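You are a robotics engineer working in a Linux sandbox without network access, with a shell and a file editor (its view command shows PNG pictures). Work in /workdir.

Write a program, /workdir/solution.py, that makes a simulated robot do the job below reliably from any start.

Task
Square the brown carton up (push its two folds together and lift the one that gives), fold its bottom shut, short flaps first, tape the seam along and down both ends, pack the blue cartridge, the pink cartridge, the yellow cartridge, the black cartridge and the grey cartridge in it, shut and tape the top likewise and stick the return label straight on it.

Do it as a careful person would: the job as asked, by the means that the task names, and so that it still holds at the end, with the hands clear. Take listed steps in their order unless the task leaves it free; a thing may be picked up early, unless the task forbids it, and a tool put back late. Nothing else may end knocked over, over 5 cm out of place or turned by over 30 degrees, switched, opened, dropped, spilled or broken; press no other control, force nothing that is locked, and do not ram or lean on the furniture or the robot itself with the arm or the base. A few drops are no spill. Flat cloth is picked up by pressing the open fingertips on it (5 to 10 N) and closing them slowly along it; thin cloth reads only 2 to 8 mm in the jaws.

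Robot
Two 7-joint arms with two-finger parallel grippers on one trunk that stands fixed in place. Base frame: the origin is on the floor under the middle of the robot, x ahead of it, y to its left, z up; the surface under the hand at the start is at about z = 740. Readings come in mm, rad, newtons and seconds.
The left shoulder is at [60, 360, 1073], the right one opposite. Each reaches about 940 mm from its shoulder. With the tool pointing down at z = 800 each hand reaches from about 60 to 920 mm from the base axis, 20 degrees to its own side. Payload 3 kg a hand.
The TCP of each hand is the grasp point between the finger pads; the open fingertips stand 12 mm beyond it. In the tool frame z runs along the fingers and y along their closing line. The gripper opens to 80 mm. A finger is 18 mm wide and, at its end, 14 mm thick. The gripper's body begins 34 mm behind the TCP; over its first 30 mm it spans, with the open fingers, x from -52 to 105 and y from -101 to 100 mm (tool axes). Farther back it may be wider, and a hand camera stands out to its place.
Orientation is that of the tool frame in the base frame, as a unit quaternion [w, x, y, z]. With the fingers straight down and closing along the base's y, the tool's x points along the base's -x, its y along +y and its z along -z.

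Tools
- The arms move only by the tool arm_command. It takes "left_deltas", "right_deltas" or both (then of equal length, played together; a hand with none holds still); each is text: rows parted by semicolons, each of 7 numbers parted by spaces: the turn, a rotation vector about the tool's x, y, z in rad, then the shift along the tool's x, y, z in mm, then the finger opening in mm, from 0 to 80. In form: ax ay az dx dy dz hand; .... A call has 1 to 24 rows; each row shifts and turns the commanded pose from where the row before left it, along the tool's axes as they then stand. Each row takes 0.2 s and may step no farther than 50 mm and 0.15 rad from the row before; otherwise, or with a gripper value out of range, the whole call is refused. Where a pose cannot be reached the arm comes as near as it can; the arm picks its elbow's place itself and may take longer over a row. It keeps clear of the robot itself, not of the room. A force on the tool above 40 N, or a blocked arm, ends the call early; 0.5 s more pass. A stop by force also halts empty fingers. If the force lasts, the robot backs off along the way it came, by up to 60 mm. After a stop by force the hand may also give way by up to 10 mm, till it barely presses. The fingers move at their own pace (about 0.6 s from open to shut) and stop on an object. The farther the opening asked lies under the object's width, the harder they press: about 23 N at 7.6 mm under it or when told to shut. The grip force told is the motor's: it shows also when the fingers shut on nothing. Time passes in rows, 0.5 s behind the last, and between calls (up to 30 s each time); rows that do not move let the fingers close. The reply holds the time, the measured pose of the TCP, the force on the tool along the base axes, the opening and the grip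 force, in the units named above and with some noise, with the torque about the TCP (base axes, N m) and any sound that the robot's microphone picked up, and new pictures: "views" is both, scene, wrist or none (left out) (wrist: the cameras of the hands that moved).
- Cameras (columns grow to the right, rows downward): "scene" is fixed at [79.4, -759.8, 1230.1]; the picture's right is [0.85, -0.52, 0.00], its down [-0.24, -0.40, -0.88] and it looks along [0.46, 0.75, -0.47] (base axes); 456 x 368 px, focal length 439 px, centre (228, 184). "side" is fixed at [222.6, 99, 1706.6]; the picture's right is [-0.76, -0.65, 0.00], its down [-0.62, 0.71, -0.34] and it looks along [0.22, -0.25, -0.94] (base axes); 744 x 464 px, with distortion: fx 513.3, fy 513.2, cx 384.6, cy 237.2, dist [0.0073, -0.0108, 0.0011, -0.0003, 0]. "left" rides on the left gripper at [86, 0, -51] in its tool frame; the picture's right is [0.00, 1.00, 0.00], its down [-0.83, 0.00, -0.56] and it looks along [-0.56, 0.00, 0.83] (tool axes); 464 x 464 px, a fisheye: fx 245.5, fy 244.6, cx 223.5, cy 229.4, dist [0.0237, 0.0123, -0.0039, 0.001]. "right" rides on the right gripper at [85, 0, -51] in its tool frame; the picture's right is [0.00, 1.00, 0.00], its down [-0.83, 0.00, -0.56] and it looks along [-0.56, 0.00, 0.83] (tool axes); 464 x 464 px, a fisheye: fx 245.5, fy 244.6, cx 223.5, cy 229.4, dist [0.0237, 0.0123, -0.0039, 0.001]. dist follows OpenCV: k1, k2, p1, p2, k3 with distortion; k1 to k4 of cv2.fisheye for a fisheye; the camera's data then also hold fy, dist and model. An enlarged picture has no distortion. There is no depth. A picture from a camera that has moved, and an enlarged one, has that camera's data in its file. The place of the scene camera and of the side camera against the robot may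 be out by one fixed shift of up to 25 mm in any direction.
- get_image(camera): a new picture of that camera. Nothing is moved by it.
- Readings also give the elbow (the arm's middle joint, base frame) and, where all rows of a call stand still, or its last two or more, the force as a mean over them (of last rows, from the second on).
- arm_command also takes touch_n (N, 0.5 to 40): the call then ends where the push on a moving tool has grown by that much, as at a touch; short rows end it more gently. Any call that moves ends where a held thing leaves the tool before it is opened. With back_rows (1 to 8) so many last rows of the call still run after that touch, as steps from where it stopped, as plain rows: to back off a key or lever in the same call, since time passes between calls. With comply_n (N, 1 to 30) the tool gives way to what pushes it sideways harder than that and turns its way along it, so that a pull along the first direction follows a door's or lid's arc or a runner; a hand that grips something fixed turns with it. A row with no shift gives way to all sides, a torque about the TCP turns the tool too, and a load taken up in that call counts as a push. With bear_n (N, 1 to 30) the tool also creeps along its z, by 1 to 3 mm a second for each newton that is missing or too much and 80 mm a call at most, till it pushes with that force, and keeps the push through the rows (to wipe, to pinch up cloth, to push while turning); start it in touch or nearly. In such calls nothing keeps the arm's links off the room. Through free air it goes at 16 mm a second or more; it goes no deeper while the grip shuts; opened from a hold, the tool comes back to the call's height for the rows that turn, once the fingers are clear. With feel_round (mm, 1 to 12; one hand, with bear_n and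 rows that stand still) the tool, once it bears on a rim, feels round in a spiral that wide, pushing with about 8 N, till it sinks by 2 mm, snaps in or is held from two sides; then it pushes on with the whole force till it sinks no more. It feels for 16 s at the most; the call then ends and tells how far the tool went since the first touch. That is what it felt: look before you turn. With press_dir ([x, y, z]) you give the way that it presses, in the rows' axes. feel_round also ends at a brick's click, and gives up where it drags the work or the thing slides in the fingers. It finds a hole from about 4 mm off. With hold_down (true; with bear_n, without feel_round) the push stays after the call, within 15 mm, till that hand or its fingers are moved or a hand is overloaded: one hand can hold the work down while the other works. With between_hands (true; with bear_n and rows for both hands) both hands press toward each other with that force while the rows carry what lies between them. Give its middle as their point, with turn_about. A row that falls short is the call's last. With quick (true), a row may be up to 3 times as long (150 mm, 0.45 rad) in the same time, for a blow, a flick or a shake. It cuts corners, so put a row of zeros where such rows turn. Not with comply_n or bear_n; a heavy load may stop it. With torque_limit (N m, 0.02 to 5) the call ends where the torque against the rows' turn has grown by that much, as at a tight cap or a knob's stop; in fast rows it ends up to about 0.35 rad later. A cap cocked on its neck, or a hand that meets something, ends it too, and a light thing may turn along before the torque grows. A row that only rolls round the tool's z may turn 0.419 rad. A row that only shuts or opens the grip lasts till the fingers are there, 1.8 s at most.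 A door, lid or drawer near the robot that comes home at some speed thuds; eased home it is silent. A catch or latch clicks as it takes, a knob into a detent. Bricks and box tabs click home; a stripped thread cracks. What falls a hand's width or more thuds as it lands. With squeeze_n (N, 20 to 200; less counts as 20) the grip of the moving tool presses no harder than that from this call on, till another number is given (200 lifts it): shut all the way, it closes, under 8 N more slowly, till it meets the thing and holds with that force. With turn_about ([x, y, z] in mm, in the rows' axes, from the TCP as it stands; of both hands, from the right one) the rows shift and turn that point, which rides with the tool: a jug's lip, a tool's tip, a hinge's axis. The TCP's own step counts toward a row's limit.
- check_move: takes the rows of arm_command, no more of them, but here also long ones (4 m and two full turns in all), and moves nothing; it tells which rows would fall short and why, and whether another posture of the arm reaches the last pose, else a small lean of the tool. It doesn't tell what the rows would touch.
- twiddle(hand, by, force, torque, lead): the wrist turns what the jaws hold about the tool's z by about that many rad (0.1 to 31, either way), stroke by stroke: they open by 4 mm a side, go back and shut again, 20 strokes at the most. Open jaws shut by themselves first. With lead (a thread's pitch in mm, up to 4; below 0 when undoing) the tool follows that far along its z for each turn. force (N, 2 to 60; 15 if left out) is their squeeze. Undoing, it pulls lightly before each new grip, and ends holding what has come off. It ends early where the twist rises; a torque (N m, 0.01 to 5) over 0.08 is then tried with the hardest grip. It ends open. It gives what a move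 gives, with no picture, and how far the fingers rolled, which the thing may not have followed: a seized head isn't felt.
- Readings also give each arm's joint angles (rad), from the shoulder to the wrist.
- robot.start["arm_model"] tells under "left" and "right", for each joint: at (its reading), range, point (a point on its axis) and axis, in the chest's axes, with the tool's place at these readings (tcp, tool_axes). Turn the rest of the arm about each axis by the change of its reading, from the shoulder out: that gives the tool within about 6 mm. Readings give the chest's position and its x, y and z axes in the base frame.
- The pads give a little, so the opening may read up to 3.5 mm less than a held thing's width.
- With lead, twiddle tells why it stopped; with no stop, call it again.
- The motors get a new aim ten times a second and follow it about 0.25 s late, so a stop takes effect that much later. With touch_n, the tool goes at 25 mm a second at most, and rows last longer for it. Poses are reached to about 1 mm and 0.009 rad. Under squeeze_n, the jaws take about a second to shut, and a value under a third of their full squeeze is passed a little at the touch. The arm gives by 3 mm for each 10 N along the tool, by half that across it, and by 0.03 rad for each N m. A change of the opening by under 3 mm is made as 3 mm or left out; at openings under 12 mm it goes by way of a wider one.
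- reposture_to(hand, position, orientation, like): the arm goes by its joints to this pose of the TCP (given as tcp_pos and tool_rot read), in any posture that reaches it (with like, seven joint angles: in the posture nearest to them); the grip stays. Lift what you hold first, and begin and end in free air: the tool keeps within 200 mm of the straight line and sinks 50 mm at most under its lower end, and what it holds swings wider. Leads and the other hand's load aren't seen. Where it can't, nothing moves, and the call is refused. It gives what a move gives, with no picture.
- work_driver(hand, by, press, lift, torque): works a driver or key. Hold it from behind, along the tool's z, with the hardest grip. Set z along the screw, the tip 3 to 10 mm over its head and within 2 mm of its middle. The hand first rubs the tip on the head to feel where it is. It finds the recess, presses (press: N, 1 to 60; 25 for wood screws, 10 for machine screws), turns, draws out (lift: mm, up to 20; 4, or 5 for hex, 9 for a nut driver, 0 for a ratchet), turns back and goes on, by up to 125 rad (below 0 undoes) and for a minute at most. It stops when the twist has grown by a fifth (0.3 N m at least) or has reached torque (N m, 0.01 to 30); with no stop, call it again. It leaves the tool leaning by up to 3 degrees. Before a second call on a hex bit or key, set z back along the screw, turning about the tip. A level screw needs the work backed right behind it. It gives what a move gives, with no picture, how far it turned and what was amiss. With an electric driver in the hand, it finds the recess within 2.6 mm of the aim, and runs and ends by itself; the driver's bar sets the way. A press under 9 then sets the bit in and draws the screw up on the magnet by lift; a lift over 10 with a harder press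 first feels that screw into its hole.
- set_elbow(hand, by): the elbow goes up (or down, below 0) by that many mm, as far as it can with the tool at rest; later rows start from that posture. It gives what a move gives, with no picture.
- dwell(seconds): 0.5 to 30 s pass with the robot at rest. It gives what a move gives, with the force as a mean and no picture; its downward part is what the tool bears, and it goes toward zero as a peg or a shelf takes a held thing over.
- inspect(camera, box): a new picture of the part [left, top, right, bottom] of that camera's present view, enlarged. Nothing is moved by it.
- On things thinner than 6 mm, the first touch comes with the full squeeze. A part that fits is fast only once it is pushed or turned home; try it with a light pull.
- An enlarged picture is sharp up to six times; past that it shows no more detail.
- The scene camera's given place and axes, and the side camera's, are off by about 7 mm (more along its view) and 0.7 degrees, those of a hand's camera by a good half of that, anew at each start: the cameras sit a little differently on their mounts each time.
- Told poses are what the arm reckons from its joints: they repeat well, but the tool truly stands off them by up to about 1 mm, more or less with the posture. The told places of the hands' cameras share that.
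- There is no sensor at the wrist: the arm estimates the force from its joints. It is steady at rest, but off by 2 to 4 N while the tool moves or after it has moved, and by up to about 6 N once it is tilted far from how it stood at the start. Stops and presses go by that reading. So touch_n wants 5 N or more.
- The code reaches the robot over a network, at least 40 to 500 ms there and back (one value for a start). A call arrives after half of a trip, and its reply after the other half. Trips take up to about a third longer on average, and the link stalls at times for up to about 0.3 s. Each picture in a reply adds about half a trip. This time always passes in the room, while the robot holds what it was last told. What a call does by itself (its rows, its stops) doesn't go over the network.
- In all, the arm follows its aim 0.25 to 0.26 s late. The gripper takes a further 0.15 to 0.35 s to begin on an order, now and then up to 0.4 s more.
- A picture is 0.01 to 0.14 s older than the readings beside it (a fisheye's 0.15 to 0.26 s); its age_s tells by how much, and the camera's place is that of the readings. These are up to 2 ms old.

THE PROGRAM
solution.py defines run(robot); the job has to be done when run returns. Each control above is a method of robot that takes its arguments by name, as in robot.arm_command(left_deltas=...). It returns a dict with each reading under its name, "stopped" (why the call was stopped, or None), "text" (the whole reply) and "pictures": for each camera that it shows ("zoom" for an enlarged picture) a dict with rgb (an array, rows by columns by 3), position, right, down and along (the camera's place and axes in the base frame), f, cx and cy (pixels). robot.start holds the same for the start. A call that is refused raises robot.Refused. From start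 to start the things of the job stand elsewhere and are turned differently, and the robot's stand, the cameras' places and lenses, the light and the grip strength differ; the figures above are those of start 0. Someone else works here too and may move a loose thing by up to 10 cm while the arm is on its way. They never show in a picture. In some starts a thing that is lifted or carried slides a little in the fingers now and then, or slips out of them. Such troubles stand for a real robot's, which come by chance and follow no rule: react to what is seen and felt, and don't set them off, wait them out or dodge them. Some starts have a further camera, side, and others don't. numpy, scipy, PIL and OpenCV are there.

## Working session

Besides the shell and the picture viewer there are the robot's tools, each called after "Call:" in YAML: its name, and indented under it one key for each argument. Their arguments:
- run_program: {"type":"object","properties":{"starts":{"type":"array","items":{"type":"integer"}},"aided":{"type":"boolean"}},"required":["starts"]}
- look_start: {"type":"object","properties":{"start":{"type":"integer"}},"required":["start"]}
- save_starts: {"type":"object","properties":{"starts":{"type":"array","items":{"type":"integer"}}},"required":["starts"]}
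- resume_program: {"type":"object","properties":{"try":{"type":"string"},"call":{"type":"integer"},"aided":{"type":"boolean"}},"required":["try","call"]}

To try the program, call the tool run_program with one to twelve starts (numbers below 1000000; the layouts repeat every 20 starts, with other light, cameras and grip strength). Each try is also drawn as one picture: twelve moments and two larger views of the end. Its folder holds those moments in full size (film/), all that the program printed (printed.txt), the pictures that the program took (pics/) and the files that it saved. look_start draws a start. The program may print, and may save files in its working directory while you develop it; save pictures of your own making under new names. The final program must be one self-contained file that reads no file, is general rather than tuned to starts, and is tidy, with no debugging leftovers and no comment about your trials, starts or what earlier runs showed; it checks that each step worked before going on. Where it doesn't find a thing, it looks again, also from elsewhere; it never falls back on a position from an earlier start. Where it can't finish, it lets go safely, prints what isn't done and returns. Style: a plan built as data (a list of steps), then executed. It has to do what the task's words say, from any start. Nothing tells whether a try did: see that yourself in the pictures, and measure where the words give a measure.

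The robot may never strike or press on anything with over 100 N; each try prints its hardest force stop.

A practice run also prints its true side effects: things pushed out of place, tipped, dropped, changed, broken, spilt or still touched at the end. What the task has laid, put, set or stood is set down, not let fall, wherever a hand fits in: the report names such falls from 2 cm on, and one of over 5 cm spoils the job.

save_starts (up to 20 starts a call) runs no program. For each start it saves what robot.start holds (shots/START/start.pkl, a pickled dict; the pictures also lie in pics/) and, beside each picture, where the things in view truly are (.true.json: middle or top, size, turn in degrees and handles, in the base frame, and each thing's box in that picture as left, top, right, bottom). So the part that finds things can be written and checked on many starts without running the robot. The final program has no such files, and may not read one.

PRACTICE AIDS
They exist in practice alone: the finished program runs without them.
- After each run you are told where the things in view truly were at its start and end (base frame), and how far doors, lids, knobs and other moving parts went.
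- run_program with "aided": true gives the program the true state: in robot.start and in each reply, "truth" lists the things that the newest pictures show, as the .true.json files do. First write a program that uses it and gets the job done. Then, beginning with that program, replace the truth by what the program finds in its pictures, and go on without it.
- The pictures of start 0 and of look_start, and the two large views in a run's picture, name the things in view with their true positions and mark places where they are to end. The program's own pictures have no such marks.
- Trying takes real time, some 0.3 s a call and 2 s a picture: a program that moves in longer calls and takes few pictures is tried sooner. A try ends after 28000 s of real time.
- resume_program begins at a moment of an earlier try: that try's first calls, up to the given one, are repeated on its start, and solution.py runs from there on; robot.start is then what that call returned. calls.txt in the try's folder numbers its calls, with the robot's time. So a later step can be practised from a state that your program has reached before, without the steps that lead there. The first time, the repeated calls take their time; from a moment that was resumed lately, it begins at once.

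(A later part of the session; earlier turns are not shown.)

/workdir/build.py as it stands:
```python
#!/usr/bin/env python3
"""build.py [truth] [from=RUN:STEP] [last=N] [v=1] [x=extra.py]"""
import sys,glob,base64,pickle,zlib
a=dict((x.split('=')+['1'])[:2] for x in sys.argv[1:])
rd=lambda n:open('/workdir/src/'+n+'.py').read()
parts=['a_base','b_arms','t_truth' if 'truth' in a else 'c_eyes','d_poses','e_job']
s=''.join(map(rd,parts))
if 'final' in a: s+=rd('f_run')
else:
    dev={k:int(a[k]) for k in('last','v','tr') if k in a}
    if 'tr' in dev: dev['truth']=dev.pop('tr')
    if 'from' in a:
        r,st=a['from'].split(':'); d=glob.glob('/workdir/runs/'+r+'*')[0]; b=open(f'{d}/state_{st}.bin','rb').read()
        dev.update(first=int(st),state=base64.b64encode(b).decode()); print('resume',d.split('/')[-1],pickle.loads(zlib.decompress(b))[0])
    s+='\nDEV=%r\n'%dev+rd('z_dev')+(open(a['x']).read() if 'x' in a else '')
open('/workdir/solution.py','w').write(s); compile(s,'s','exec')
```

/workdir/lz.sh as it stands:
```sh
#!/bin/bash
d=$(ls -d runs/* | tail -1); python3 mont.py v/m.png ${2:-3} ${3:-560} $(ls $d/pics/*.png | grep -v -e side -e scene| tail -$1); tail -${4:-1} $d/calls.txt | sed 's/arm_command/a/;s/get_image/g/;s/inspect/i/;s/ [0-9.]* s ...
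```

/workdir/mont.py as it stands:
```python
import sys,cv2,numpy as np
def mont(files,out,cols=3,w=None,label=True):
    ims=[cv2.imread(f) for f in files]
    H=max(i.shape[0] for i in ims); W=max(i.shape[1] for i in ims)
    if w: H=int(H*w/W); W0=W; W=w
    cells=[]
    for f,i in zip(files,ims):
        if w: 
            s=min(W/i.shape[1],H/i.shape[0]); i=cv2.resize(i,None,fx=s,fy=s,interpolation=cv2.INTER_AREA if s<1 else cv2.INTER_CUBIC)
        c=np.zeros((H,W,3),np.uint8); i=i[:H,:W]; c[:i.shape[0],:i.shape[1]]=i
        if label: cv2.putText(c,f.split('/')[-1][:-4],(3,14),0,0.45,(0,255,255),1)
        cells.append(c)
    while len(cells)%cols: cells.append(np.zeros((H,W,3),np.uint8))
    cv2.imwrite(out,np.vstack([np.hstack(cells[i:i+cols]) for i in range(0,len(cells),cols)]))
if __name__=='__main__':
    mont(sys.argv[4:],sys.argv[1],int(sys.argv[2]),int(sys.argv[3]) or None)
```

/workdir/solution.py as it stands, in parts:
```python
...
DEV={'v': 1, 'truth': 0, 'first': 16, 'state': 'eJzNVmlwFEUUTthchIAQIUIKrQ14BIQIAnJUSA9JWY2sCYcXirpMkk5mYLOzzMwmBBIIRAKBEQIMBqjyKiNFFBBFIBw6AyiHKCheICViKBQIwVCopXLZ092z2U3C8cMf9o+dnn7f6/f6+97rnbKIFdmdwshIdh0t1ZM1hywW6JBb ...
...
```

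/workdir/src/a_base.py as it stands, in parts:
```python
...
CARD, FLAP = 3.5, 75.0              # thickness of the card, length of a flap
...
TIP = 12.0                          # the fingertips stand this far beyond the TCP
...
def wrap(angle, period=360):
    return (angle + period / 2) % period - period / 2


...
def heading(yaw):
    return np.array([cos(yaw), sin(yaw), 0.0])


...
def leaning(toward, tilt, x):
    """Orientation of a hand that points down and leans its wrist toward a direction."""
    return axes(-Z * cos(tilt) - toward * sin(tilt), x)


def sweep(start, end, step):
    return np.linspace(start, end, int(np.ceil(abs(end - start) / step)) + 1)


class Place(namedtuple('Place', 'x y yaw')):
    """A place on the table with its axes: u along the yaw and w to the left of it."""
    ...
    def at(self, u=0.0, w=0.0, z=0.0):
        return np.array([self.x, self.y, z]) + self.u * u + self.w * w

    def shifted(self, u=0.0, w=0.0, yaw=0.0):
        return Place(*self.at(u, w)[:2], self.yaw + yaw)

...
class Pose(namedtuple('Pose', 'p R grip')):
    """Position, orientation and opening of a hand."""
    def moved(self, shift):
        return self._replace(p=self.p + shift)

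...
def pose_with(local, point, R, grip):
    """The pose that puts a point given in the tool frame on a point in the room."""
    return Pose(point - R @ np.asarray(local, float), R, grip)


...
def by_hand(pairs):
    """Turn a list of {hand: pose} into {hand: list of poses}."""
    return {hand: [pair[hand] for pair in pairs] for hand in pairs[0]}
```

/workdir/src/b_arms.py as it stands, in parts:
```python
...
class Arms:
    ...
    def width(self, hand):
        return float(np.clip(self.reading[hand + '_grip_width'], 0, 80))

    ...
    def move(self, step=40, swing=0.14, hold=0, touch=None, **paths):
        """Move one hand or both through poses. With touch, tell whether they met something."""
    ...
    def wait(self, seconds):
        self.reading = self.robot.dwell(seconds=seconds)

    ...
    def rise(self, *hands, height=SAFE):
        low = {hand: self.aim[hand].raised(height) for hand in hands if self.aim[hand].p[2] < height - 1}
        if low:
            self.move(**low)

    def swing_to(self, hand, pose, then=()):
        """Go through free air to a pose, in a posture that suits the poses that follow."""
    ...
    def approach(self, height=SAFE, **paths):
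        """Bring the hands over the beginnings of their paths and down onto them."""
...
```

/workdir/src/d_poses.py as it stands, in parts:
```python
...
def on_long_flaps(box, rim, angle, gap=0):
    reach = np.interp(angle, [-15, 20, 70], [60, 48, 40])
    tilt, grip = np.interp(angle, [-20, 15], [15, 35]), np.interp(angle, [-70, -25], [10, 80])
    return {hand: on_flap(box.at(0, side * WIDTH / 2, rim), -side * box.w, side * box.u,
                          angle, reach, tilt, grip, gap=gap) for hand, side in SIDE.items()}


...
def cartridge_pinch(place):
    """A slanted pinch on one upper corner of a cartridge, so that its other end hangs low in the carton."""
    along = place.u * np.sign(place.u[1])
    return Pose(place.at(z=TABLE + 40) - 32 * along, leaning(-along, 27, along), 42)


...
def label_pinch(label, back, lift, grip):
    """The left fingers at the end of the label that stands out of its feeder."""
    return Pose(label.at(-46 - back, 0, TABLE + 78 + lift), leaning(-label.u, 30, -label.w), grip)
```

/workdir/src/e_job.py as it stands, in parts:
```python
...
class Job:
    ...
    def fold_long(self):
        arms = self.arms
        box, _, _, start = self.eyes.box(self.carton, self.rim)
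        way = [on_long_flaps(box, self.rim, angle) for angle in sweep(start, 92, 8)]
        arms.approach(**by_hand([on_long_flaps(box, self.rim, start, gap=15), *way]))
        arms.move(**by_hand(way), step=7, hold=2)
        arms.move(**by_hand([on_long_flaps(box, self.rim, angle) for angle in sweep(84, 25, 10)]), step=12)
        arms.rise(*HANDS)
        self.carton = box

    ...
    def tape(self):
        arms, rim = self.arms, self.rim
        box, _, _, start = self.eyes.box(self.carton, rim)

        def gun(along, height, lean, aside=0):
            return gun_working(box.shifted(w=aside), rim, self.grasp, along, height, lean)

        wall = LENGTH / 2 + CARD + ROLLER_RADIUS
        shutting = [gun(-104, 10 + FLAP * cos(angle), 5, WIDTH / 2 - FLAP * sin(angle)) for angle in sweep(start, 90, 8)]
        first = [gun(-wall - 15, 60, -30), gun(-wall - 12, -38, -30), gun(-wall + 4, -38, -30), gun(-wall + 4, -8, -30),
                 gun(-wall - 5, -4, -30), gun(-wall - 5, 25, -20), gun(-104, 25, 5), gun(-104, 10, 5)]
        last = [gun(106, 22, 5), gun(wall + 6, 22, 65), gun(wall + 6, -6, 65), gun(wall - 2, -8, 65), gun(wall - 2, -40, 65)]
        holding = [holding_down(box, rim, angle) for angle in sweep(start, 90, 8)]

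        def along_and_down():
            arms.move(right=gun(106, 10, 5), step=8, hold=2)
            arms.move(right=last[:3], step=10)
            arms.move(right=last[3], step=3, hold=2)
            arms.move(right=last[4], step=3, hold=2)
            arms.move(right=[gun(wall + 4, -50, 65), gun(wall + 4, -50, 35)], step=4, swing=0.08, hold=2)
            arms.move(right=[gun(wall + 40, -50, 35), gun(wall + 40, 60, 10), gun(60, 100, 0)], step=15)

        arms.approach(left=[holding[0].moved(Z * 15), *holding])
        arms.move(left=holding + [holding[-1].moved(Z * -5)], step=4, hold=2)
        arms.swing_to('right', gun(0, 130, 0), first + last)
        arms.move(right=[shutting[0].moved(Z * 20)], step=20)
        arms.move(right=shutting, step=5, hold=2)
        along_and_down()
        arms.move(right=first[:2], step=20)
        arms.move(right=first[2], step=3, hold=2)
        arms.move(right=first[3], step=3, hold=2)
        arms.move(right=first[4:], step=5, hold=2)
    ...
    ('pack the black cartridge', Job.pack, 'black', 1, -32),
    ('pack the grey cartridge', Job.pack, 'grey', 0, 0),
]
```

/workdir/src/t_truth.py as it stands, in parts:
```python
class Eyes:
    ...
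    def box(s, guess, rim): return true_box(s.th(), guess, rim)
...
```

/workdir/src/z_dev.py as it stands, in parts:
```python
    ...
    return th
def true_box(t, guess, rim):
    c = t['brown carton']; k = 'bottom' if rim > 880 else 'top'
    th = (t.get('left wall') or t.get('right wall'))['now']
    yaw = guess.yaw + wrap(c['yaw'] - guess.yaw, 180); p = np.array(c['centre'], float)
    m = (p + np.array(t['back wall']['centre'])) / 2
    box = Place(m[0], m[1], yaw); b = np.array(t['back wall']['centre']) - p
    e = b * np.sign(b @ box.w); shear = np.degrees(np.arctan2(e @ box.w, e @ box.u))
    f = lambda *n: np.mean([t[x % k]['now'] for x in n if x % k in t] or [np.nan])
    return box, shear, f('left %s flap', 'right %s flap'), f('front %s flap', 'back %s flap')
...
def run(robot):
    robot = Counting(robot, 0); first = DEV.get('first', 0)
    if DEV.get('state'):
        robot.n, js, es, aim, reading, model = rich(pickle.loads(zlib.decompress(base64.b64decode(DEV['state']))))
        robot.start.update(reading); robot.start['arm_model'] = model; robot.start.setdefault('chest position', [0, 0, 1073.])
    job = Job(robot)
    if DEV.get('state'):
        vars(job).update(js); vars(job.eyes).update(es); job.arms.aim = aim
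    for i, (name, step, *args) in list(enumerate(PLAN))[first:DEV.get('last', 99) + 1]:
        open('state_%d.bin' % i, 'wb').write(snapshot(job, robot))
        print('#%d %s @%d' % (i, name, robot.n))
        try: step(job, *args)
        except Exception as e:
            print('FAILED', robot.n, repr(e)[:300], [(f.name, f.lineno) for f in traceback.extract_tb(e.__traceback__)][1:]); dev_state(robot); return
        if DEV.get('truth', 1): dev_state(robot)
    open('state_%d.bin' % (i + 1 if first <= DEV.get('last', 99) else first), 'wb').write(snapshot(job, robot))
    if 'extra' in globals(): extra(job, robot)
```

Call:
resume_program:
  try: "063_start0"
  call: 216
  aided: true

```text
start 0: the program crashed; ended at 529 s after 52 calls; force stops 0; side effects: blue cartridge was let fall 2 cm into its place; grey cartridge was let fall 2 cm into its place; picture: runs/065_start0/film.png
truly, at the start (base frame, mm): brown carton middle [444.0, -182.0, 742.0], turned -102.0 degrees; blue cartridge middle [345.0, 84.0, 764.0], turned -92.0 degrees; brown carton inside top [400.0, -173.0, 818.0], turned -102.0 degrees; pink cartridge middle [400.0, 80.0, 764.0], turned -97.0 degrees; yellow cartridge middle [456.0, 77.0, 764.0], turned -93.0 degrees; black cartridge middle [512.0, 73.0, 764.0], turned -91.0 degrees; grey cartridge middle [568.0, 69.0, 764.0], turned -96.0 degrees; return label middle [496.0, 255.0, 815.0], turned -115.0 degrees; label feeder middle [526.0, 241.0, 777.0], turned -115.0 degrees; brown carton left top flap middle [534.0, -165.0, 748.0], turned to 0.0 degrees (shut 90.0, open 0.0); brown carton front top flap middle [531.0, -200.0, 742.0], turned to 0.0 degrees (shut 90.0, open 0.0); brown carton left wall middle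 [451.0, -148.0, 748.0], turned to 2.0 degrees (shut 90.0, open 0.0); brown carton back top flap middle [501.0, -347.0, 751.0], turned to 0.0 degrees (shut 90.0, open 0.0); brown carton back wall middle [414.0, -329.0, 751.0], turned to 178.0 degrees (shut 90.0, open 0.0); brown carton right top flap middle [490.0, -381.0, 744.0], turned to -0.0 degrees (shut 90.0, open 0.0); brown carton left bottom flap middle [368.0, -131.0, 748.0], turned to 0.0 degrees (shut 90.0, open 0.0)
truly, at the end (base frame, mm): brown carton middle [541.0, -232.0, 792.0], turned -107.0 degrees; blue cartridge middle [522.0, -223.0, 766.0], turned -107.0 degrees; brown carton inside top [467.0, -209.0, 748.0], turned -107.0 degrees; pink cartridge middle [498.0, -217.0, 767.0], turned -107.0 degrees; yellow cartridge middle [414.0, -191.0, 766.0], turned -107.0 degrees; black cartridge middle [438.0, -198.0, 766.0], turned -107.0 degrees; grey cartridge middle [468.0, -206.0, 766.0], turned -107.0 degrees; return label middle [496.0, 255.0, 815.0], turned -115.0 degrees; brown carton right top flap middle [433.0, -319.0, 877.0], turned to 0.0 degrees (shut 90.0, open 0.0); brown carton left top flap middle [499.0, -105.0, 877.0], turned to 0.0 degrees (shut 90.0, open 0.0); brown carton front top flap middle [577.0, -243.0, 849.0], turned to -80.8 degrees (shut 90.0, open 0.0); brown carton back top flap middle [356.0, -181.0, 847.0], turned to -84.7 degrees (shut 90.0, open 0.0); brown carton back wall middle [392.0, -193.0, 792.0], turned to 92.5 degrees (shut 90.0, open 0.0); brown carton right wall middle [433.0, -319.0, 792.0], turned to 87.5 degrees (shut 90.0, open 0.0); brown carton left wall middle [499.0, -105.0, 792.0], turned to 87.5 degrees (shut 90.0, open 0.0); brown carton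 back bottom flap middle [429.0, -204.0, 742.0], turned to 90.0 degrees (shut 90.0, open 0.0)
truly, parts that move: brown carton left top flap turns from 90 (shut) to 0 (open) degrees: 0 at the start, 0 to 0 on the way, 0 at the end; brown carton front top flap turns from 90 (shut) to 0 (open) degrees: 0 at the start, -80.9 to 0 on the way, -80.8 at the end; brown carton left wall turns from 90 (shut) to 0 (open) degrees: 2 at the start, 2 to 87.5 on the way, 87.5 at the end; brown carton back top flap turns from 90 (shut) to 0 (open) degrees: 0 at the start, -84.8 to 0 on the way, -84.7 at the end; brown carton back wall turns from 90 (shut) to 0 (open) degrees: 178 at the start, 92.5 to 178 on the way, 92.5 at the end; brown carton right top flap turns from 90 (shut) to 0 (open) degrees: -0 at the start, -0 to -0 on the way, 0 at the end; brown carton left bottom flap turns from 90 (shut) to 0 (open) degrees: 0 at the start, 0 to 89.9 on the way, 89.8 at the end; brown carton right wall turns from 90 (shut) to 0 (open) degrees: 87.5 at the start, 87.5 to 87.5 on the way, 87.5 at the end
#16 pack the yellow cartridge @216
#17 pack the black cartridge @233
#18 pack the grey cartridge @250
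Traceback (most recent call last):
  File "solution.py", line 809, in run
    if 'extra' in globals(): extra(job, robot)
                             ~~~~~^^^^^^^^^^^^
  File "solution.py", line 812, in extra
    arms.swing_to('left',Pose(box.at(30,0,1000),leaning(box.u,15,-box.u),80))
    ~~~~~~~~~~~~~^^^^^^^^^^^^^^^^^^^^^^^^^^^^^^^^^^^^^^^^^^^^^^^^^^^^^^^^^^^^
  File "solution.py", line 302, in swing_to
    self.reading = self.robot.reposture_to(hand=hand, position=pose.p.tolist(),
                   ~~~~~~~~~~~~~~~~~~~~~~~^^^^^^^^^^^^^^^^^^^^^^^^^^^^^^^^^^^^^
  File "solution.py", line 773, in g
    r = f(**k)
Refused: it found no way there; nothing moved
```

```bash
cd /workdir; sed -i 's/Pose(place.at(z=TABLE + 40) - 32 \* along/Pose(place.at(z=TABLE + 41) - 34 * along/' src/d_poses.py
python3 - <<'E'
s=open('src/e_job.py').read()
s=s.replace("""'grey', 0, 0),
""","""'grey', 0, 0),
    ('fold the short top flaps', Job.fold_short),
    ('fold the long top flaps', Job.fold_long),
    ('turn the carton for taping', Job.turn_for_taping),
    ('take the tape gun', Job.take_gun),
    ('tape the top', Job.tape),
    ('put the tape gun back', Job.return_gun),
""")
open('src/e_job.py','w').write(s)
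E
cat > x1.py <<'E'
def extra(job, robot):
    arms=job.arms; box=job.carton
    arms.swing_to('left',Pose(box.at(-200,0,1000),leaning(-box.u,10,-box.u),80))
    robot.get_image(camera='left')
    robot.inspect(camera='scene',box=[120,110,340,310])
E
./build.py truth v=1 from=065:19 x=x1.py
```

```text
resume 065_start0 267
```

Call:
resume_program:
  try: "065_start0"
  call: 267
  aided: true

```text
start 0: the program ran to its end; ended at 623 s after 50 calls; force stops 0; side effects: return gun is still touched; blue cartridge was let fall 2 cm into its place; picture: runs/066_start0/film.png
truly, at the start (base frame, mm): brown carton middle [444.0, -182.0, 742.0], turned -102.0 degrees; blue cartridge middle [345.0, 84.0, 764.0], turned -92.0 degrees; brown carton inside top [400.0, -173.0, 818.0], turned -102.0 degrees; pink cartridge middle [400.0, 80.0, 764.0], turned -97.0 degrees; yellow cartridge middle [456.0, 77.0, 764.0], turned -93.0 degrees; black cartridge middle [512.0, 73.0, 764.0], turned -91.0 degrees; grey cartridge middle [568.0, 69.0, 764.0], turned -96.0 degrees; return label middle [496.0, 255.0, 815.0], turned -115.0 degrees; label feeder middle [526.0, 241.0, 777.0], turned -115.0 degrees; brown carton left top flap middle [534.0, -165.0, 748.0], turned to 0.0 degrees (shut 90.0, open 0.0); brown carton front top flap middle [531.0, -200.0, 742.0], turned to 0.0 degrees (shut 90.0, open 0.0); brown carton left wall middle [451.0, -148.0, 748.0], turned to 2.0 degrees (shut 90.0, open 0.0); brown carton back top flap middle [501.0, -347.0, 751.0], turned to 0.0 degrees (shut 90.0, open 0.0); brown carton back wall middle [414.0, -329.0, 751.0], turned to 178.0 degrees (shut 90.0, open 0.0); brown carton right top flap middle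 [490.0, -381.0, 744.0], turned to -0.0 degrees (shut 90.0, open 0.0); brown carton left bottom flap middle [368.0, -131.0, 748.0], turned to 0.0 degrees (shut 90.0, open 0.0)
truly, at the end (base frame, mm): brown carton middle [526.0, -268.0, 792.0], turned -136.0 degrees; blue cartridge middle [514.0, -251.0, 765.0], turned -135.0 degrees; brown carton inside top [473.0, -213.0, 748.0], turned -136.0 degrees; pink cartridge middle [496.0, -234.0, 767.0], turned -136.0 degrees; yellow cartridge middle [434.0, -172.0, 766.0], turned -136.0 degrees; black cartridge middle [452.0, -189.0, 766.0], turned -136.0 degrees; grey cartridge middle [475.0, -211.0, 766.0], turned -135.0 degrees; return label middle [496.0, 255.0, 815.0], turned -115.0 degrees; green tape gun middle [508.0, -518.0, 1070.0], turned -10.0 degrees; brown carton front top flap middle [519.0, -261.0, 880.0], turned to 15.2 degrees (shut 90.0, open 0.0); brown carton right top flap middle [417.0, -266.0, 841.0], turned to 87.7 degrees (shut 90.0, open 0.0); label feeder middle [526.0, 241.0, 777.0], turned -115.0 degrees; brown carton right wall middle [390.0, -293.0, 792.0], turned to 87.5 degrees (shut 90.0, open 0.0); brown carton back top flap middle [421.0, -170.0, 880.0], turned to 15.3 degrees (shut 90.0, open 0.0); green two-by-four brick middle [551.0, 650.0, 752.0], turned 91.0 degrees; brown carton right bottom flap middle [417.0, -266.0, 745.0], turned to 89.7 degrees (shut 90.0, open 0.0)
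truly, parts that move: brown carton left top flap turns from 90 (shut) to 0 (open) degrees: 0 at the start, 0 to 145.8 on the way, 87.7 at the end; brown carton front top flap turns from 90 (shut) to 0 (open) degrees: 0 at the start, -80.9 to 80.1 on the way, 15.2 at the end; brown carton left wall turns from 90 (shut) to 0 (open) degrees: 2 at the start, 2 to 87.5 on the way, 87.5 at the end; brown carton back top flap turns from 90 (shut) to 0 (open) degrees: 0 at the start, -84.8 to 81.8 on the way, 15.3 at the end; brown carton back wall turns from 90 (shut) to 0 (open) degrees: 178 at the start, 92.5 to 178 on the way, 92.5 at the end; brown carton right top flap turns from 90 (shut) to 0 (open) degrees: -0 at the start, -0 to 146.4 on the way, 87.7 at the end; brown carton left bottom flap turns from 90 (shut) to 0 (open) degrees: 0 at the start, 0 to 89.9 on the way, 89.7 at the end; brown carton right wall turns from 90 (shut) to 0 (open) degrees: 87.5 at the start, 87.5 to 87.5 on the way, 87.5 at the end
#19 fold the short top flaps @267
   273 l [504 -89 809] F[-3 -3  5] g80.0 r [ 428 -337  808] F[2 4 0] g80.0 
   T [541.0, -233.0, 792.0] -108.0 90 bbf=90 btf=-85 ftf=-81 lbf=90 ltf=87 lw=88 rbf=90 rtf=88
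#20 fold the long top flaps @278
   286 l [ 391 -188  837] F[-1  2  6] g80.0 r [ 544 -238  837] F[-2  2  7] g80.0 
   T [539.0, -232.0, 792.0] -108.0 90 bbf=90 btf=15 fbf=90 ftf=15 ltf=88 lw=88 rtf=88
#21 turn the carton for taping @290
   297 l [ 379 -185  828] F[-10   3   2] g60.1 r [ 550 -240  829] F[ 9 -3 -1] g60.1 
   298 l [ 407 -151  828] F[-11   6   1] g60.1 r [ 533 -279  829] F[ 9 -7  0] g60.1 
   T [526.0, -268.0, 792.0] -136.0 90 bbf=90 btf=15 fbf=90 ftf=15 ltf=88 lw=88 rbf=90 rtf=88
#22 take the tape gun @302
   T [526.0, -268.0, 792.0] -136.0 90 btf=15 ftf=15 rbf=90 rtf=88
#23 tape the top @313
FAILED 315 KeyError('back wall') [('tape', 626), ('box', 337), ('true_box', 763)]
   T [526.0, -268.0, 792.0] -136.0 90 btf=15 ftf=15 rbf=90 rtf=88
```

```bash
cd /workdir; python3 - <<'E'
s=open('src/z_dev.py').read()
a=s.index("def true_box"); b=s.index("    f = lambda *n")
s=s[:a]+'''def true_box(t, guess, rim):
    c = t['brown carton']; k = 'bottom' if rim > 880 else 'top'
    yaw = guess.yaw + wrap(c['yaw'] - guess.yaw, 180); p = np.array(c['centre'], float)
    if 'back wall' in t: m = (p + np.array(t['back wall']['centre'])) / 2
    else: m = np.array(t['inside']['top'], float)
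    box = Place(m[0], m[1], yaw); b = m - p
    e = b * np.sign(b @ box.w); shear = np.degrees(np.arctan2(e @ box.w, e @ box.u))
'''+s[b:]
open('src/z_dev.py','w').write(s)
s=open('src/e_job.py').read()
s=s.replace("""for angle in sweep(start, 92, 8)]
        arms.approach(**by_hand([on_long_flaps(box, self.rim, start, gap=15), *way]))
        arms.move(**by_hand(way), step=7, hold=2)
        arms.move(**by_hand([on_long_flaps(box, self.rim, angle) for angle in sweep(84, 25, 10)]), step=12)
""","""for angle in sweep(start, 99, 8)]
        arms.approach(**by_hand([on_long_flaps(box, self.rim, start, gap=15), *way]))
        arms.move(**by_hand(way), step=7)
        arms.wait(10)
        arms.move(**by_hand([on_long_flaps(box, self.rim, angle) for angle in sweep(90, 15, 10)]), step=12)
""")
open('src/e_job.py','w').write(s)
E
./build.py truth v=1 from=066:20 x=x1.py
```

```text
resume 066_start0 278
```

Call:
resume_program:
  try: "066_start0"
  call: 278
  aided: true

```text
start 0: the program ran to its end; ended at 764 s after 84 calls; force stops 0; side effects: blue cartridge was let fall 2 cm into its place; picture: runs/067_start0/film.png
truly, at the start (base frame, mm): brown carton middle [444.0, -182.0, 742.0], turned -102.0 degrees; blue cartridge middle [345.0, 84.0, 764.0], turned -92.0 degrees; brown carton inside top [400.0, -173.0, 818.0], turned -102.0 degrees; pink cartridge middle [400.0, 80.0, 764.0], turned -97.0 degrees; yellow cartridge middle [456.0, 77.0, 764.0], turned -93.0 degrees; black cartridge middle [512.0, 73.0, 764.0], turned -91.0 degrees; grey cartridge middle [568.0, 69.0, 764.0], turned -96.0 degrees; return label middle [496.0, 255.0, 815.0], turned -115.0 degrees; label feeder middle [526.0, 241.0, 777.0], turned -115.0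 degrees; brown carton left top flap middle [534.0, -165.0, 748.0], turned to 0.0 degrees (shut 90.0, open 0.0); brown carton front top flap middle [531.0, -200.0, 742.0], turned to 0.0 degrees (shut 90.0, open 0.0); brown carton left wall middle [451.0, -148.0, 748.0], turned to 2.0 degrees (shut 90.0, open 0.0); brown carton back top flap middle [501.0, -347.0, 751.0], turned to 0.0 degrees (shut 90.0, open 0.0); brown carton back wall middle [414.0, -329.0, 751.0], turned to 178.0 degrees (shut 90.0, open 0.0); brown carton right top flap middle [490.0, -381.0, 744.0], turned to -0.0 degrees (shut 90.0, open 0.0); brown carton left bottom flap middle [368.0, -131.0, 748.0], turned to 0.0 degrees (shut 90.0, open 0.0)
truly, at the end (base frame, mm): brown carton middle [530.0, -265.0, 792.0], turned -135.0 degrees; return label middle [496.0, 255.0, 815.0], turned -115.0 degrees; brown carton left top flap middle [527.0, -162.0, 839.0], turned to 89.7 degrees (shut 90.0, open 0.0); brown carton left wall middle [553.0, -134.0, 792.0], turned to 87.5 degrees (shut 90.0, open 0.0); brown carton front top flap middle [503.0, -238.0, 843.0], turned to 89.8 degrees (shut 90.0, open 0.0); brown carton back top flap middle [444.0, -188.0, 843.0], turned to 89.9 degrees (shut 90.0, open 0.0); carton leaflet middle [828.0, -72.0, 873.0], turned -74.0 degrees; brown carton back wall middle [417.0, -160.0, 792.0], turned to 92.5 degrees (shut 90.0, open 0.0); green tape gun middle [510.0, -518.0, 769.0], turned -10.0 degrees; brown carton right top flap middle [420.0, -264.0, 839.0], turned to 89.7 degrees (shut 90.0, open 0.0); cartridge tray middle [456.0, 77.0, 747.0], turned -94.0 degrees; brown carton right wall middle [394.0, -292.0, 792.0], turned to 87.5 degrees (shut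 90.0, open 0.0); label feeder middle [526.0, 241.0, 777.0], turned -115.0 degrees; orange t-shirt middle [775.0, -666.0, 768.0], its own corners (two of the hem, then the upper outer ends) [[838.0, -684.0, 742.0], [809.0, -597.0, 742.0], [779.0, -570.0, 741.0], [819.0, -748.0, 741.0]], the middle of its top edge [675.0, -645.0, 742.0], 20% lying open
truly, parts that move: brown carton left top flap turns from 90 (shut) to 0 (open) degrees: 0 at the start, 0 to 145.8 on the way, 89.7 at the end; brown carton front top flap turns from 90 (shut) to 0 (open) degrees: 0 at the start, -80.8 to 90 on the way, 89.8 at the end; brown carton left wall turns from 90 (shut) to 0 (open) degrees: 2 at the start, 2 to 87.5 on the way, 87.5 at the end; brown carton back top flap turns from 90 (shut) to 0 (open) degrees: 0 at the start, -84.7 to 90 on the way, 89.9 at the end; brown carton back wall turns from 90 (shut) to 0 (open) degrees: 178 at the start, 92.5 to 178 on the way, 92.5 at the end; brown carton right top flap turns from 90 (shut) to 0 (open) degrees: -0 at the start, -0 to 146.4 on the way, 89.7 at the end; brown carton left bottom flap turns from 90 (shut) to 0 (open) degrees: 0 at the start, 0 to 89.8 on the way, 89.7 at the end; brown carton right wall turns from 90 (shut) to 0 (open) degrees: 87.5 at the start, 87.5 to 87.5 on the way, 87.5 at the end
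#20 fold the long top flaps @278
   286 l [ 391 -188  833] F[0 1 7] g80.0 r [ 543 -237  832] F[-2  2  7] g80.0 
   T [538.0, -233.0, 792.0] -108.0 90 bbf=90 btf=31 ftf=34 ltf=88 lw=88 rtf=88
#21 turn the carton for taping @291
   298 l [ 378 -185  827] F[-9  4  1] g59.8 r [ 550 -240  828] F[10 -2 -2] g59.8 
   299 l [ 407 -152  826] F[-9  8  2] g59.8 r [ 534 -279  828] F[ 7 -6 -1] g60.0 
   T [526.0, -267.0, 792.0] -135.0 90 bbf=90 btf=31 ftf=34 ltf=88 lw=88 rtf=88
#22 take the tape gun @303
   T [526.0, -267.0, 792.0] -135.0 90 btf=31 ftf=34 rbf=90 rtf=88
#23 tape the top @314
   319 l [ 433 -173  860] F[-2  0  8] g69.9 
   320 r [ 497 -191 1148] F[ 1  2 -7] g21.9 
   321 r [ 584 -152 1113] F[-1  2 -6] g21.9 
   325 r [ 283 -405  953] F[ 0  3 -6] g21.9 
   326 r [ 282 -405  944] F[ 0  5 -6] g21.9 
   327 r [ 287 -400  942] F[-3  0 -6] g22.5 
   328 r [ 288 -400  910] F[-2  0 -6] g22.5 
   330 r [ 333 -354  957] F[ 1  3 -7] g22.5 
   331 r [ 455 -233 1119] F[ 0  4 -6] g22.1 
   332 r [652 -36 943] F[ 0  4 -6] g21.9 
   333 r [640 -47 944] F[ 4  6 -6] g22.1 
   334 r [640 -47 973] F[ 2  6 -7] g22.1 
   335 r [ 591  -97 1036] F[ 1  4 -6] g22.1 
   336 r [ 560 -128 1032] F[ 1  3 -6] g22.1 
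   337 r [ 429 -259 1033] F[-1  4 -7] g21.9 
   338 r [ 412 -275 1032] F[ 0  4 -6] g21.9 
   339 r [ 284 -404  954] F[ 0  3 -6] g21.9 
   341 r [ 288 -399  943] F[-3  0 -6] g22.6 
   342 r [ 288 -399  912] F[-3  0 -6] g22.6 
   343 r [ 329 -358  954] F[-1  3 -6] g22.6 
   344 r [ 334 -354  959] F[ 1  2 -6] g22.6 
   345 r [ 455 -232 1120] F[ 0  3 -7] g22.1 
   T [530.0, -265.0, 792.0] -135.0 90 btf=90 ftf=90 rtf=90
#24 put the tape gun back @351
   354 r [ 475 -529  770] F[ 1  1 -2] g22.1 stopped in row 6 (right hand): the force on the tool changed by as much as was asked; the 
   T [530.0, -265.0, 792.0] -135.0 90 btf=90 ftf=90 rbf=90 rtf=90
```

```bash
cd /workdir; ./lz.sh 2 2 600
```

```text
362 i;
```

View /workdir/v/m.png

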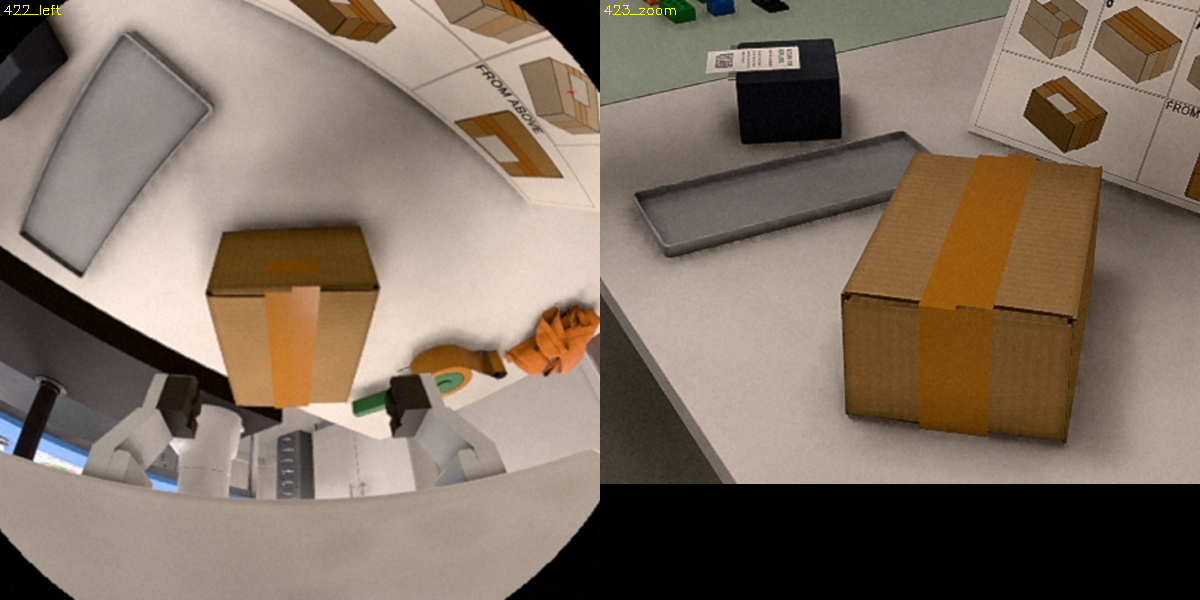

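```bash
cd /workdir
grep -ln "label" old/*.py | head; f=$(grep -ln "label" old/*.py | tail -1); cat $f | head -60
```

```text
old/exp26.py
old/exp27.py
old/exp28.py
def run(robot):
    b=Bot(robot); b.verbose=True
    L=np.array([496,255,815.]); a=hz(-25); s=np.cross(Z,a)
    def P(al,z,eps,g): return L+a*al+Z*z,frame(a*np.cos(eps*D2R)-Z*np.sin(eps*D2R),x=-s),g
    def see():
        look_at(robot,'scene',L,5); r=robot.get_image(camera='left'); print([(t['centre'],t['yaw'],t['tilt'],t['foot_top_z']) for t in r['truth'] if 'label' in t['name']])
    repose(b,'left',*P(-70,120,60,30)[:2],then=[P(-45,0,60,30)[:2]])
    b.go('left',*P(-65,25,60,40)); b.go('left',*P(-46,3,60,40),step=8,hold=2); see()
    for g in (20,10,0): b.go('left',g=g,hold=4); see()
    b.go('left',*P(-46,15,60,0),step=4,hold=2); see()
    b.go('left',*P(-36,45,60,0),step=4,hold=2); see()
    b.go('left',*P(-16,110,60,0),step=8,hold=2); see()
```

```bash
cd /workdir; python3 - <<'E'
s=open('src/e_job.py').read()
s=s.replace("gun(-wall - 12, -38, -30), gun(-wall + 4, -38, -30), gun(-wall + 4, -8, -30),","gun(-wall - 12, -35, -30), gun(-wall + 7, -35, -30), gun(-wall + 7, -13, -30),")
s=s.replace("gun(wall - 2, -8, 65), gun(wall - 2, -40, 65)]","gun(wall - 4, -12, 65), gun(wall - 4, -38, 65)]")
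s=s.replace("holding + [holding[-1].moved(Z * -5)]","holding + [holding[-1].moved(Z * -9)]")
open('src/e_job.py','w').write(s)
s=open('src/z_dev.py').read()
s+='''
def look_at(robot, cam, p, zoom=5):
    c = robot.start.get('pictures', {}).get(cam) or DEV.setdefault(cam + 'pic', None) or robot.get_image(camera=cam)['pictures'][cam]
    DEV[cam + 'pic'] = c
    d = np.array(p) - c['position']; z = d @ c['along']; u = c['cx'] + c['f'] * (d @ c['right']) / z; v = c['cy'] + c['f'] * (d @ c['down']) / z
    H, W = c['rgb'].shape[:2]; w, h = W / zoom / 2, H / zoom / 2
    u, v = np.clip(u, w + 1, W - w - 1), np.clip(v, h + 1, H - h - 1)
    return robot.inspect(camera=cam, box=[int(u - w), int(v - h), int(u + w), int(v + h)])
'''
open('src/z_dev.py','w').write(s)
E
cat > x1.py <<'E'
def extra(job, robot):
    arms=job.arms; box=job.eyes.box(job.carton,job.rim)[0]
    L=Place(496,255,-25)
    def see(p,z=5):
        r=look_at(robot,'scene',p,z); r=robot.get_image(camera='left'); print([(t['centre'],t['yaw'],t['tilt'],t['foot_top_z']) for t in r['truth'] if 'label' in t['name']],arms.width('left'))
    arms.approach(left=[label_pinch(L,19,22,40),label_pinch(L,0,0,40)])
    arms.move(left=label_pinch(L,0,0,40),step=8,hold=1)
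    arms.move(left=[label_pinch(L,0,3,25),label_pinch(L,0,6,12),label_pinch(L,0,9,0)],hold=5); see(L.at(z=830))
    arms.move(left=[label_pinch(L,-10,42,0),label_pinch(L,-30,107,0)],step=5,hold=2); see(L.at(z=880))
    arms.rise('left')
    spot=box.shifted(w=-44)
    def lay(back,lift,pitch,grip=0): return pose_with((0,0,TIP),spot.at(-back,0,job.rim+CARD+lift),leaning(-spot.u,90-pitch,-spot.w),grip)
    arms.swing_to('left',lay(20,200,45),[lay(40,10,45)])
    arms.move(left=lay(20,95,45),step=15,hold=3); see(spot.at(z=900),3)
E
./build.py truth v=1 from=067:25 x=x1.py
```

```text
resume 067_start0 359
```

Call:
resume_program:
  try: "067_start0"
  call: 359
  aided: true

```text
start 0: the program crashed; ended at 762 s after 0 calls; force stops 0; side effects: blue cartridge was let fall 2 cm into its place; picture: runs/068_start0/film.png
truly, at the start (base frame, mm): brown carton middle [444.0, -182.0, 742.0], turned -102.0 degrees; blue cartridge middle [345.0, 84.0, 764.0], turned -92.0 degrees; brown carton inside top [400.0, -173.0, 818.0], turned -102.0 degrees; pink cartridge middle [400.0, 80.0, 764.0], turned -97.0 degrees; yellow cartridge middle [456.0, 77.0, 764.0], turned -93.0 degrees; black cartridge middle [512.0, 73.0, 764.0], turned -91.0 degrees; grey cartridge middle [568.0, 69.0, 764.0], turned -96.0 degrees; return label middle [496.0, 255.0, 815.0], turned -115.0 degrees; label feeder middle [526.0, 241.0, 777.0], turned -115.0 degrees; brown carton left top flap middle [534.0, -165.0, 748.0], turned to 0.0 degrees (shut 90.0, open 0.0); brown carton front top flap middle [531.0, -200.0, 742.0], turned to 0.0 degrees (shut 90.0, open 0.0); brown carton left wall middle [451.0, -148.0, 748.0], turned to 2.0 degrees (shut 90.0,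 open 0.0); brown carton back top flap middle [501.0, -347.0, 751.0], turned to 0.0 degrees (shut 90.0, open 0.0); brown carton back wall middle [414.0, -329.0, 751.0], turned to 178.0 degrees (shut 90.0, open 0.0); brown carton right top flap middle [490.0, -381.0, 744.0], turned to -0.0 degrees (shut 90.0, open 0.0); brown carton left bottom flap middle [368.0, -131.0, 748.0], turned to 0.0 degrees (shut 90.0, open 0.0)
truly, at the end (base frame, mm): brown carton middle [530.0, -265.0, 792.0], turned -135.0 degrees; blue cartridge middle [517.0, -248.0, 766.0], turned -135.0 degrees; pink cartridge middle [500.0, -232.0, 767.0], turned -135.0 degrees; yellow cartridge middle [437.0, -170.0, 766.0], turned -135.0 degrees; black cartridge middle [455.0, -187.0, 766.0], turned -135.0 degrees; grey cartridge middle [478.0, -208.0, 766.0], turned -135.0 degrees; return label middle [496.0, 255.0, 815.0], turned -115.0 degrees; green tape gun middle [510.0, -519.0, 769.0], turned -10.0 degrees; brown carton right top flap middle [420.0, -264.0, 839.0], turned to 89.7 degrees (shut 90.0, open 0.0); label feeder middle [526.0, 241.0, 777.0], turned -115.0 degrees; brown carton front top flap middle [503.0, -238.0, 843.0], turned to 89.8 degrees (shut 90.0, open 0.0); brown carton right wall middle [394.0, -292.0, 792.0], turned to 87.5 degrees (shut 90.0, open 0.0); brown carton back top flap middle [444.0, -188.0, 843.0], turned to 89.9 degrees (shut 90.0, open 0.0); green two-by-four brick middle [551.0, 650.0, 752.0], turned 91.0 degrees; brown carton right bottom flap middle [420.0, -264.0, 745.0], turned to 89.7 degrees (shut 90.0, open 0.0); blue two-by-two brick middle [611.0, 633.0, 752.0], turned -92.0 degrees
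truly, parts that move: brown carton left top flap turns from 90 (shut) to 0 (open) degrees: 0 at the start, 0 to 89.7 on the way, 89.7 at the end; brown carton front top flap turns from 90 (shut) to 0 (open) degrees: 0 at the start, -80.7 to 90 on the way, 89.8 at the end; brown carton left wall turns from 90 (shut) to 0 (open) degrees: 2 at the start, 2 to 87.5 on the way, 87.5 at the end; brown carton back top flap turns from 90 (shut) to 0 (open) degrees: 0 at the start, -84.6 to 90 on the way, 89.9 at the end; brown carton back wall turns from 90 (shut) to 0 (open) degrees: 178 at the start, 92.5 to 178 on the way, 92.5 at the end; brown carton right top flap turns from 90 (shut) to 0 (open) degrees: -0 at the start, -0 to 89.7 on the way, 89.7 at the end; brown carton left bottom flap turns from 90 (shut) to 0 (open) degrees: 0 at the start, 0 to 89.8 on the way, 89.7 at the end; brown carton right wall turns from 90 (shut) to 0 (open) degrees: 87.5 at the start, 87.5 to 87.5 on the way, 87.5 at the end
Traceback (most recent call last):
  File "solution.py", line 815, in run
    open('state_%d.bin' % (i + 1 if first <= DEV.get('last', 99) else first), 'wb').write(snapshot(job, robot))
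                           ^
UnboundLocalError: cannot access local variable 'i' where it is not associated with a value
```

```bash
cd /workdir; ./lz.sh 6 3 420
```

```text
359 g;Traceback (most recent call last):
  File "/workdir/mont.py", line 16, in <module>
    mont(sys.argv[4:],sys.argv[1],int(sys.argv[2]),int(sys.argv[3]) or None)
    ~~~~^^^^^^^^^^^^^^^^^^^^^^^^^^^^^^^^^^^^^^^^^^^^^^^^^^^^^^^^^^^^^^^^^^^^
  File "/workdir/mont.py", line 4, in mont
    H=max(i.shape[0] for i in ims); W=max(i.shape[1] for i in ims)
ValueError: max() iterable argument is empty
```

View /workdir/v/m.png

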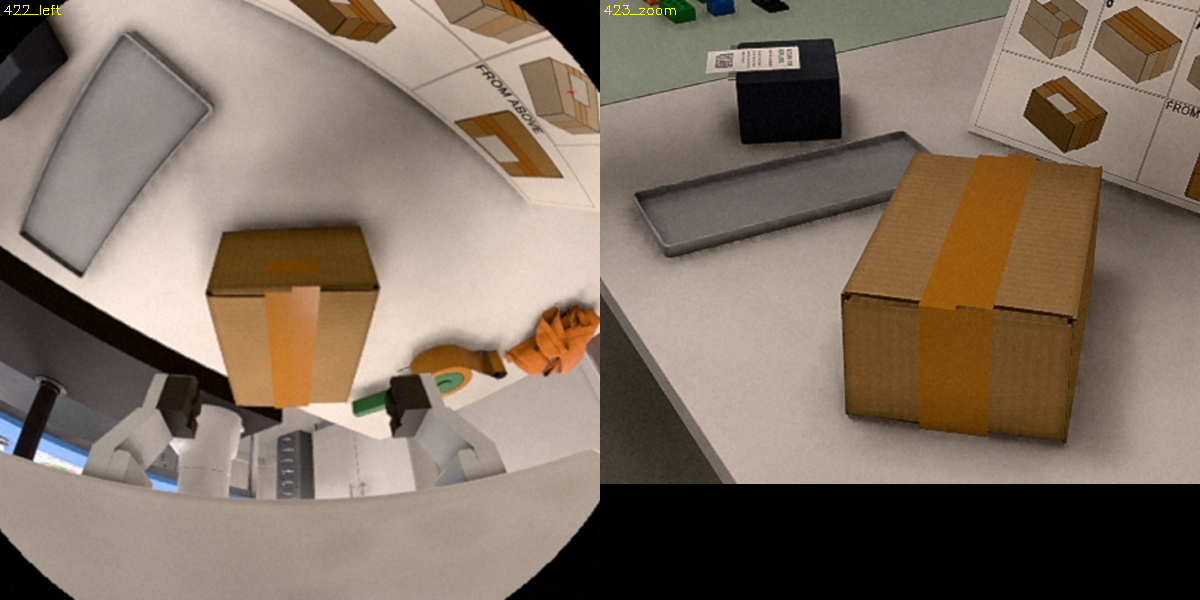

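```bash
cd /workdir; python3 - <<'E'
s=open('src/z_dev.py').read()
s=s.replace("    for i, (name, step, *args) in","    i = first - 1\n    for i, (name, step, *args) in").replace("(i + 1 if first <= DEV.get('last', 99) else first)","(i + 1)")
open('src/z_dev.py','w').write(s)
s=open('src/e_job.py').read()
s=s.replace("""Job.return_gun),
]""","""Job.return_gun),
    ('turn the carton back', Job.turn_back),
]""")
open('src/e_job.py','w').write(s)
E
cat > lz.sh <<'E'
#!/bin/bash
rm -f v/m.png
d=$(ls -d runs/* | tail -1); python3 mont.py v/m.png ${2:-3} ${3:-560} $(ls $d/pics/*.png | grep -v -e side -e scene| tail -$1) 2>/dev/null; tail -${4:-1} $d/calls.txt | sed 's/arm_command/a/;s/get_image/g/;s/inspect/i/;s/ [0-9.]* s//' | tr '\n' ';'
E
./build.py truth v=1 from=067:25 x=x1.py
```

```text
resume 067_start0 359
```

Call:
resume_program:
  try: "067_start0"
  call: 359
  aided: true

```text
start 0: the program ran to its end; ended at 763 s after 4 calls; force stops 0; side effects: blue cartridge was let fall 2 cm into its place; picture: runs/069_start0/film.png
truly, at the start (base frame, mm): brown carton middle [444.0, -182.0, 742.0], turned -102.0 degrees; blue cartridge middle [345.0, 84.0, 764.0], turned -92.0 degrees; brown carton inside top [400.0, -173.0, 818.0], turned -102.0 degrees; pink cartridge middle [400.0, 80.0, 764.0], turned -97.0 degrees; yellow cartridge middle [456.0, 77.0, 764.0], turned -93.0 degrees; black cartridge middle [512.0, 73.0, 764.0], turned -91.0 degrees; grey cartridge middle [568.0, 69.0, 764.0], turned -96.0 degrees; return label middle [496.0, 255.0, 815.0], turned -115.0 degrees; label feeder middle [526.0, 241.0, 777.0], turned -115.0 degrees; brown carton left top flap middle [534.0, -165.0, 748.0], turned to 0.0 degrees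 (shut 90.0, open 0.0); brown carton front top flap middle [531.0, -200.0, 742.0], turned to 0.0 degrees (shut 90.0, open 0.0); brown carton left wall middle [451.0, -148.0, 748.0], turned to 2.0 degrees (shut 90.0, open 0.0); brown carton back top flap middle [501.0, -347.0, 751.0], turned to 0.0 degrees (shut 90.0, open 0.0); brown carton back wall middle [414.0, -329.0, 751.0], turned to 178.0 degrees (shut 90.0, open 0.0); brown carton right top flap middle [490.0, -381.0, 744.0], turned to -0.0 degrees (shut 90.0, open 0.0); brown carton left bottom flap middle [368.0, -131.0, 748.0], turned to 0.0 degrees (shut 90.0, open 0.0)
truly, at the end (base frame, mm): brown carton middle [530.0, -265.0, 792.0], turned -135.0 degrees; return label middle [496.0, 255.0, 815.0], turned -115.0 degrees; green tape gun middle [510.0, -519.0, 769.0], turned -10.0 degrees; brown carton right top flap middle [420.0, -264.0, 839.0], turned to 89.7 degrees (shut 90.0, open 0.0); label feeder middle [526.0, 241.0, 777.0], turned -115.0 degrees; brown carton front top flap middle [503.0, -238.0, 843.0], turned to 89.8 degrees (shut 90.0, open 0.0); brown carton right wall middle [394.0, -292.0, 792.0], turned to 87.5 degrees (shut 90.0, open 0.0); brown carton back top flap middle [444.0, -188.0, 843.0], turned to 89.9 degrees (shut 90.0, open 0.0); green two-by-four brick middle [551.0, 650.0, 752.0], turned 91.0 degrees; blue two-by-two brick middle [611.0, 633.0, 752.0], turned -92.0 degrees; brown carton left top flap middle [527.0, -162.0, 839.0], turned to 89.7 degrees (shut 90.0, open 0.0); orange t-shirt middle [775.0, -666.0, 768.0], its own corners (two of the hem, then the upper outer ends) [[838.0, -684.0, 742.0], [809.0, -597.0, 742.0], [779.0, -570.0, 741.0], [819.0, -748.0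, 741.0]], the middle of its top edge [675.0, -645.0, 742.0], 20% lying open
truly, parts that move: brown carton left top flap turns from 90 (shut) to 0 (open) degrees: 0 at the start, 0 to 89.7 on the way, 89.7 at the end; brown carton front top flap turns from 90 (shut) to 0 (open) degrees: 0 at the start, 0 to 89.8 on the way, 89.8 at the end; brown carton left wall turns from 90 (shut) to 0 (open) degrees: 2 at the start, 2 to 2 on the way, 2 at the end; brown carton back top flap turns from 90 (shut) to 0 (open) degrees: 0 at the start, 0 to 89.9 on the way, 89.9 at the end; brown carton back wall turns from 90 (shut) to 0 (open) degrees: 178 at the start, 178 to 178 on the way, 178 at the end; brown carton right top flap turns from 90 (shut) to 0 (open) degrees: -0 at the start, -0 to 89.7 on the way, 89.7 at the end; brown carton left bottom flap turns from 90 (shut) to 0 (open) degrees: 0 at the start, 0 to 0 on the way, 0 at the end; brown carton right wall turns from 90 (shut) to 0 (open) degrees: 87.5 at the start, 87.5 to 87.5 on the way, 87.5 at the end
#25 turn the carton back @359
FAILED 361 KeyError('inside') [('turn_back', 612), ('slide_to', 596), ('box', 337), ('true_box', 765)]
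   T [530.0, -265.0, 792.0] -135.0 90 btf=90 ftf=90 ltf=90 rtf=90
```

```bash
cd /workdir; ./lz.sh 6 3 420
```

```text
363 g;
```

View /workdir/v/m.png

```text
The path /workdir/v/m.png does not exist. Please provide a valid path.
```

```bash
cd /workdir; python3 - <<'E'
s=open('src/z_dev.py').read()
s=s.replace("    else: m = np.array(t['inside']['top'], float)\n","    else: m = p + 76.7 * np.sign((guess.at() - p) @ heading(yaw + 90)) * heading(yaw + 90)\n")
open('src/z_dev.py','w').write(s)
E
./build.py truth v=1 from=067:25 x=x1.py
```

```text
resume 067_start0 359
```

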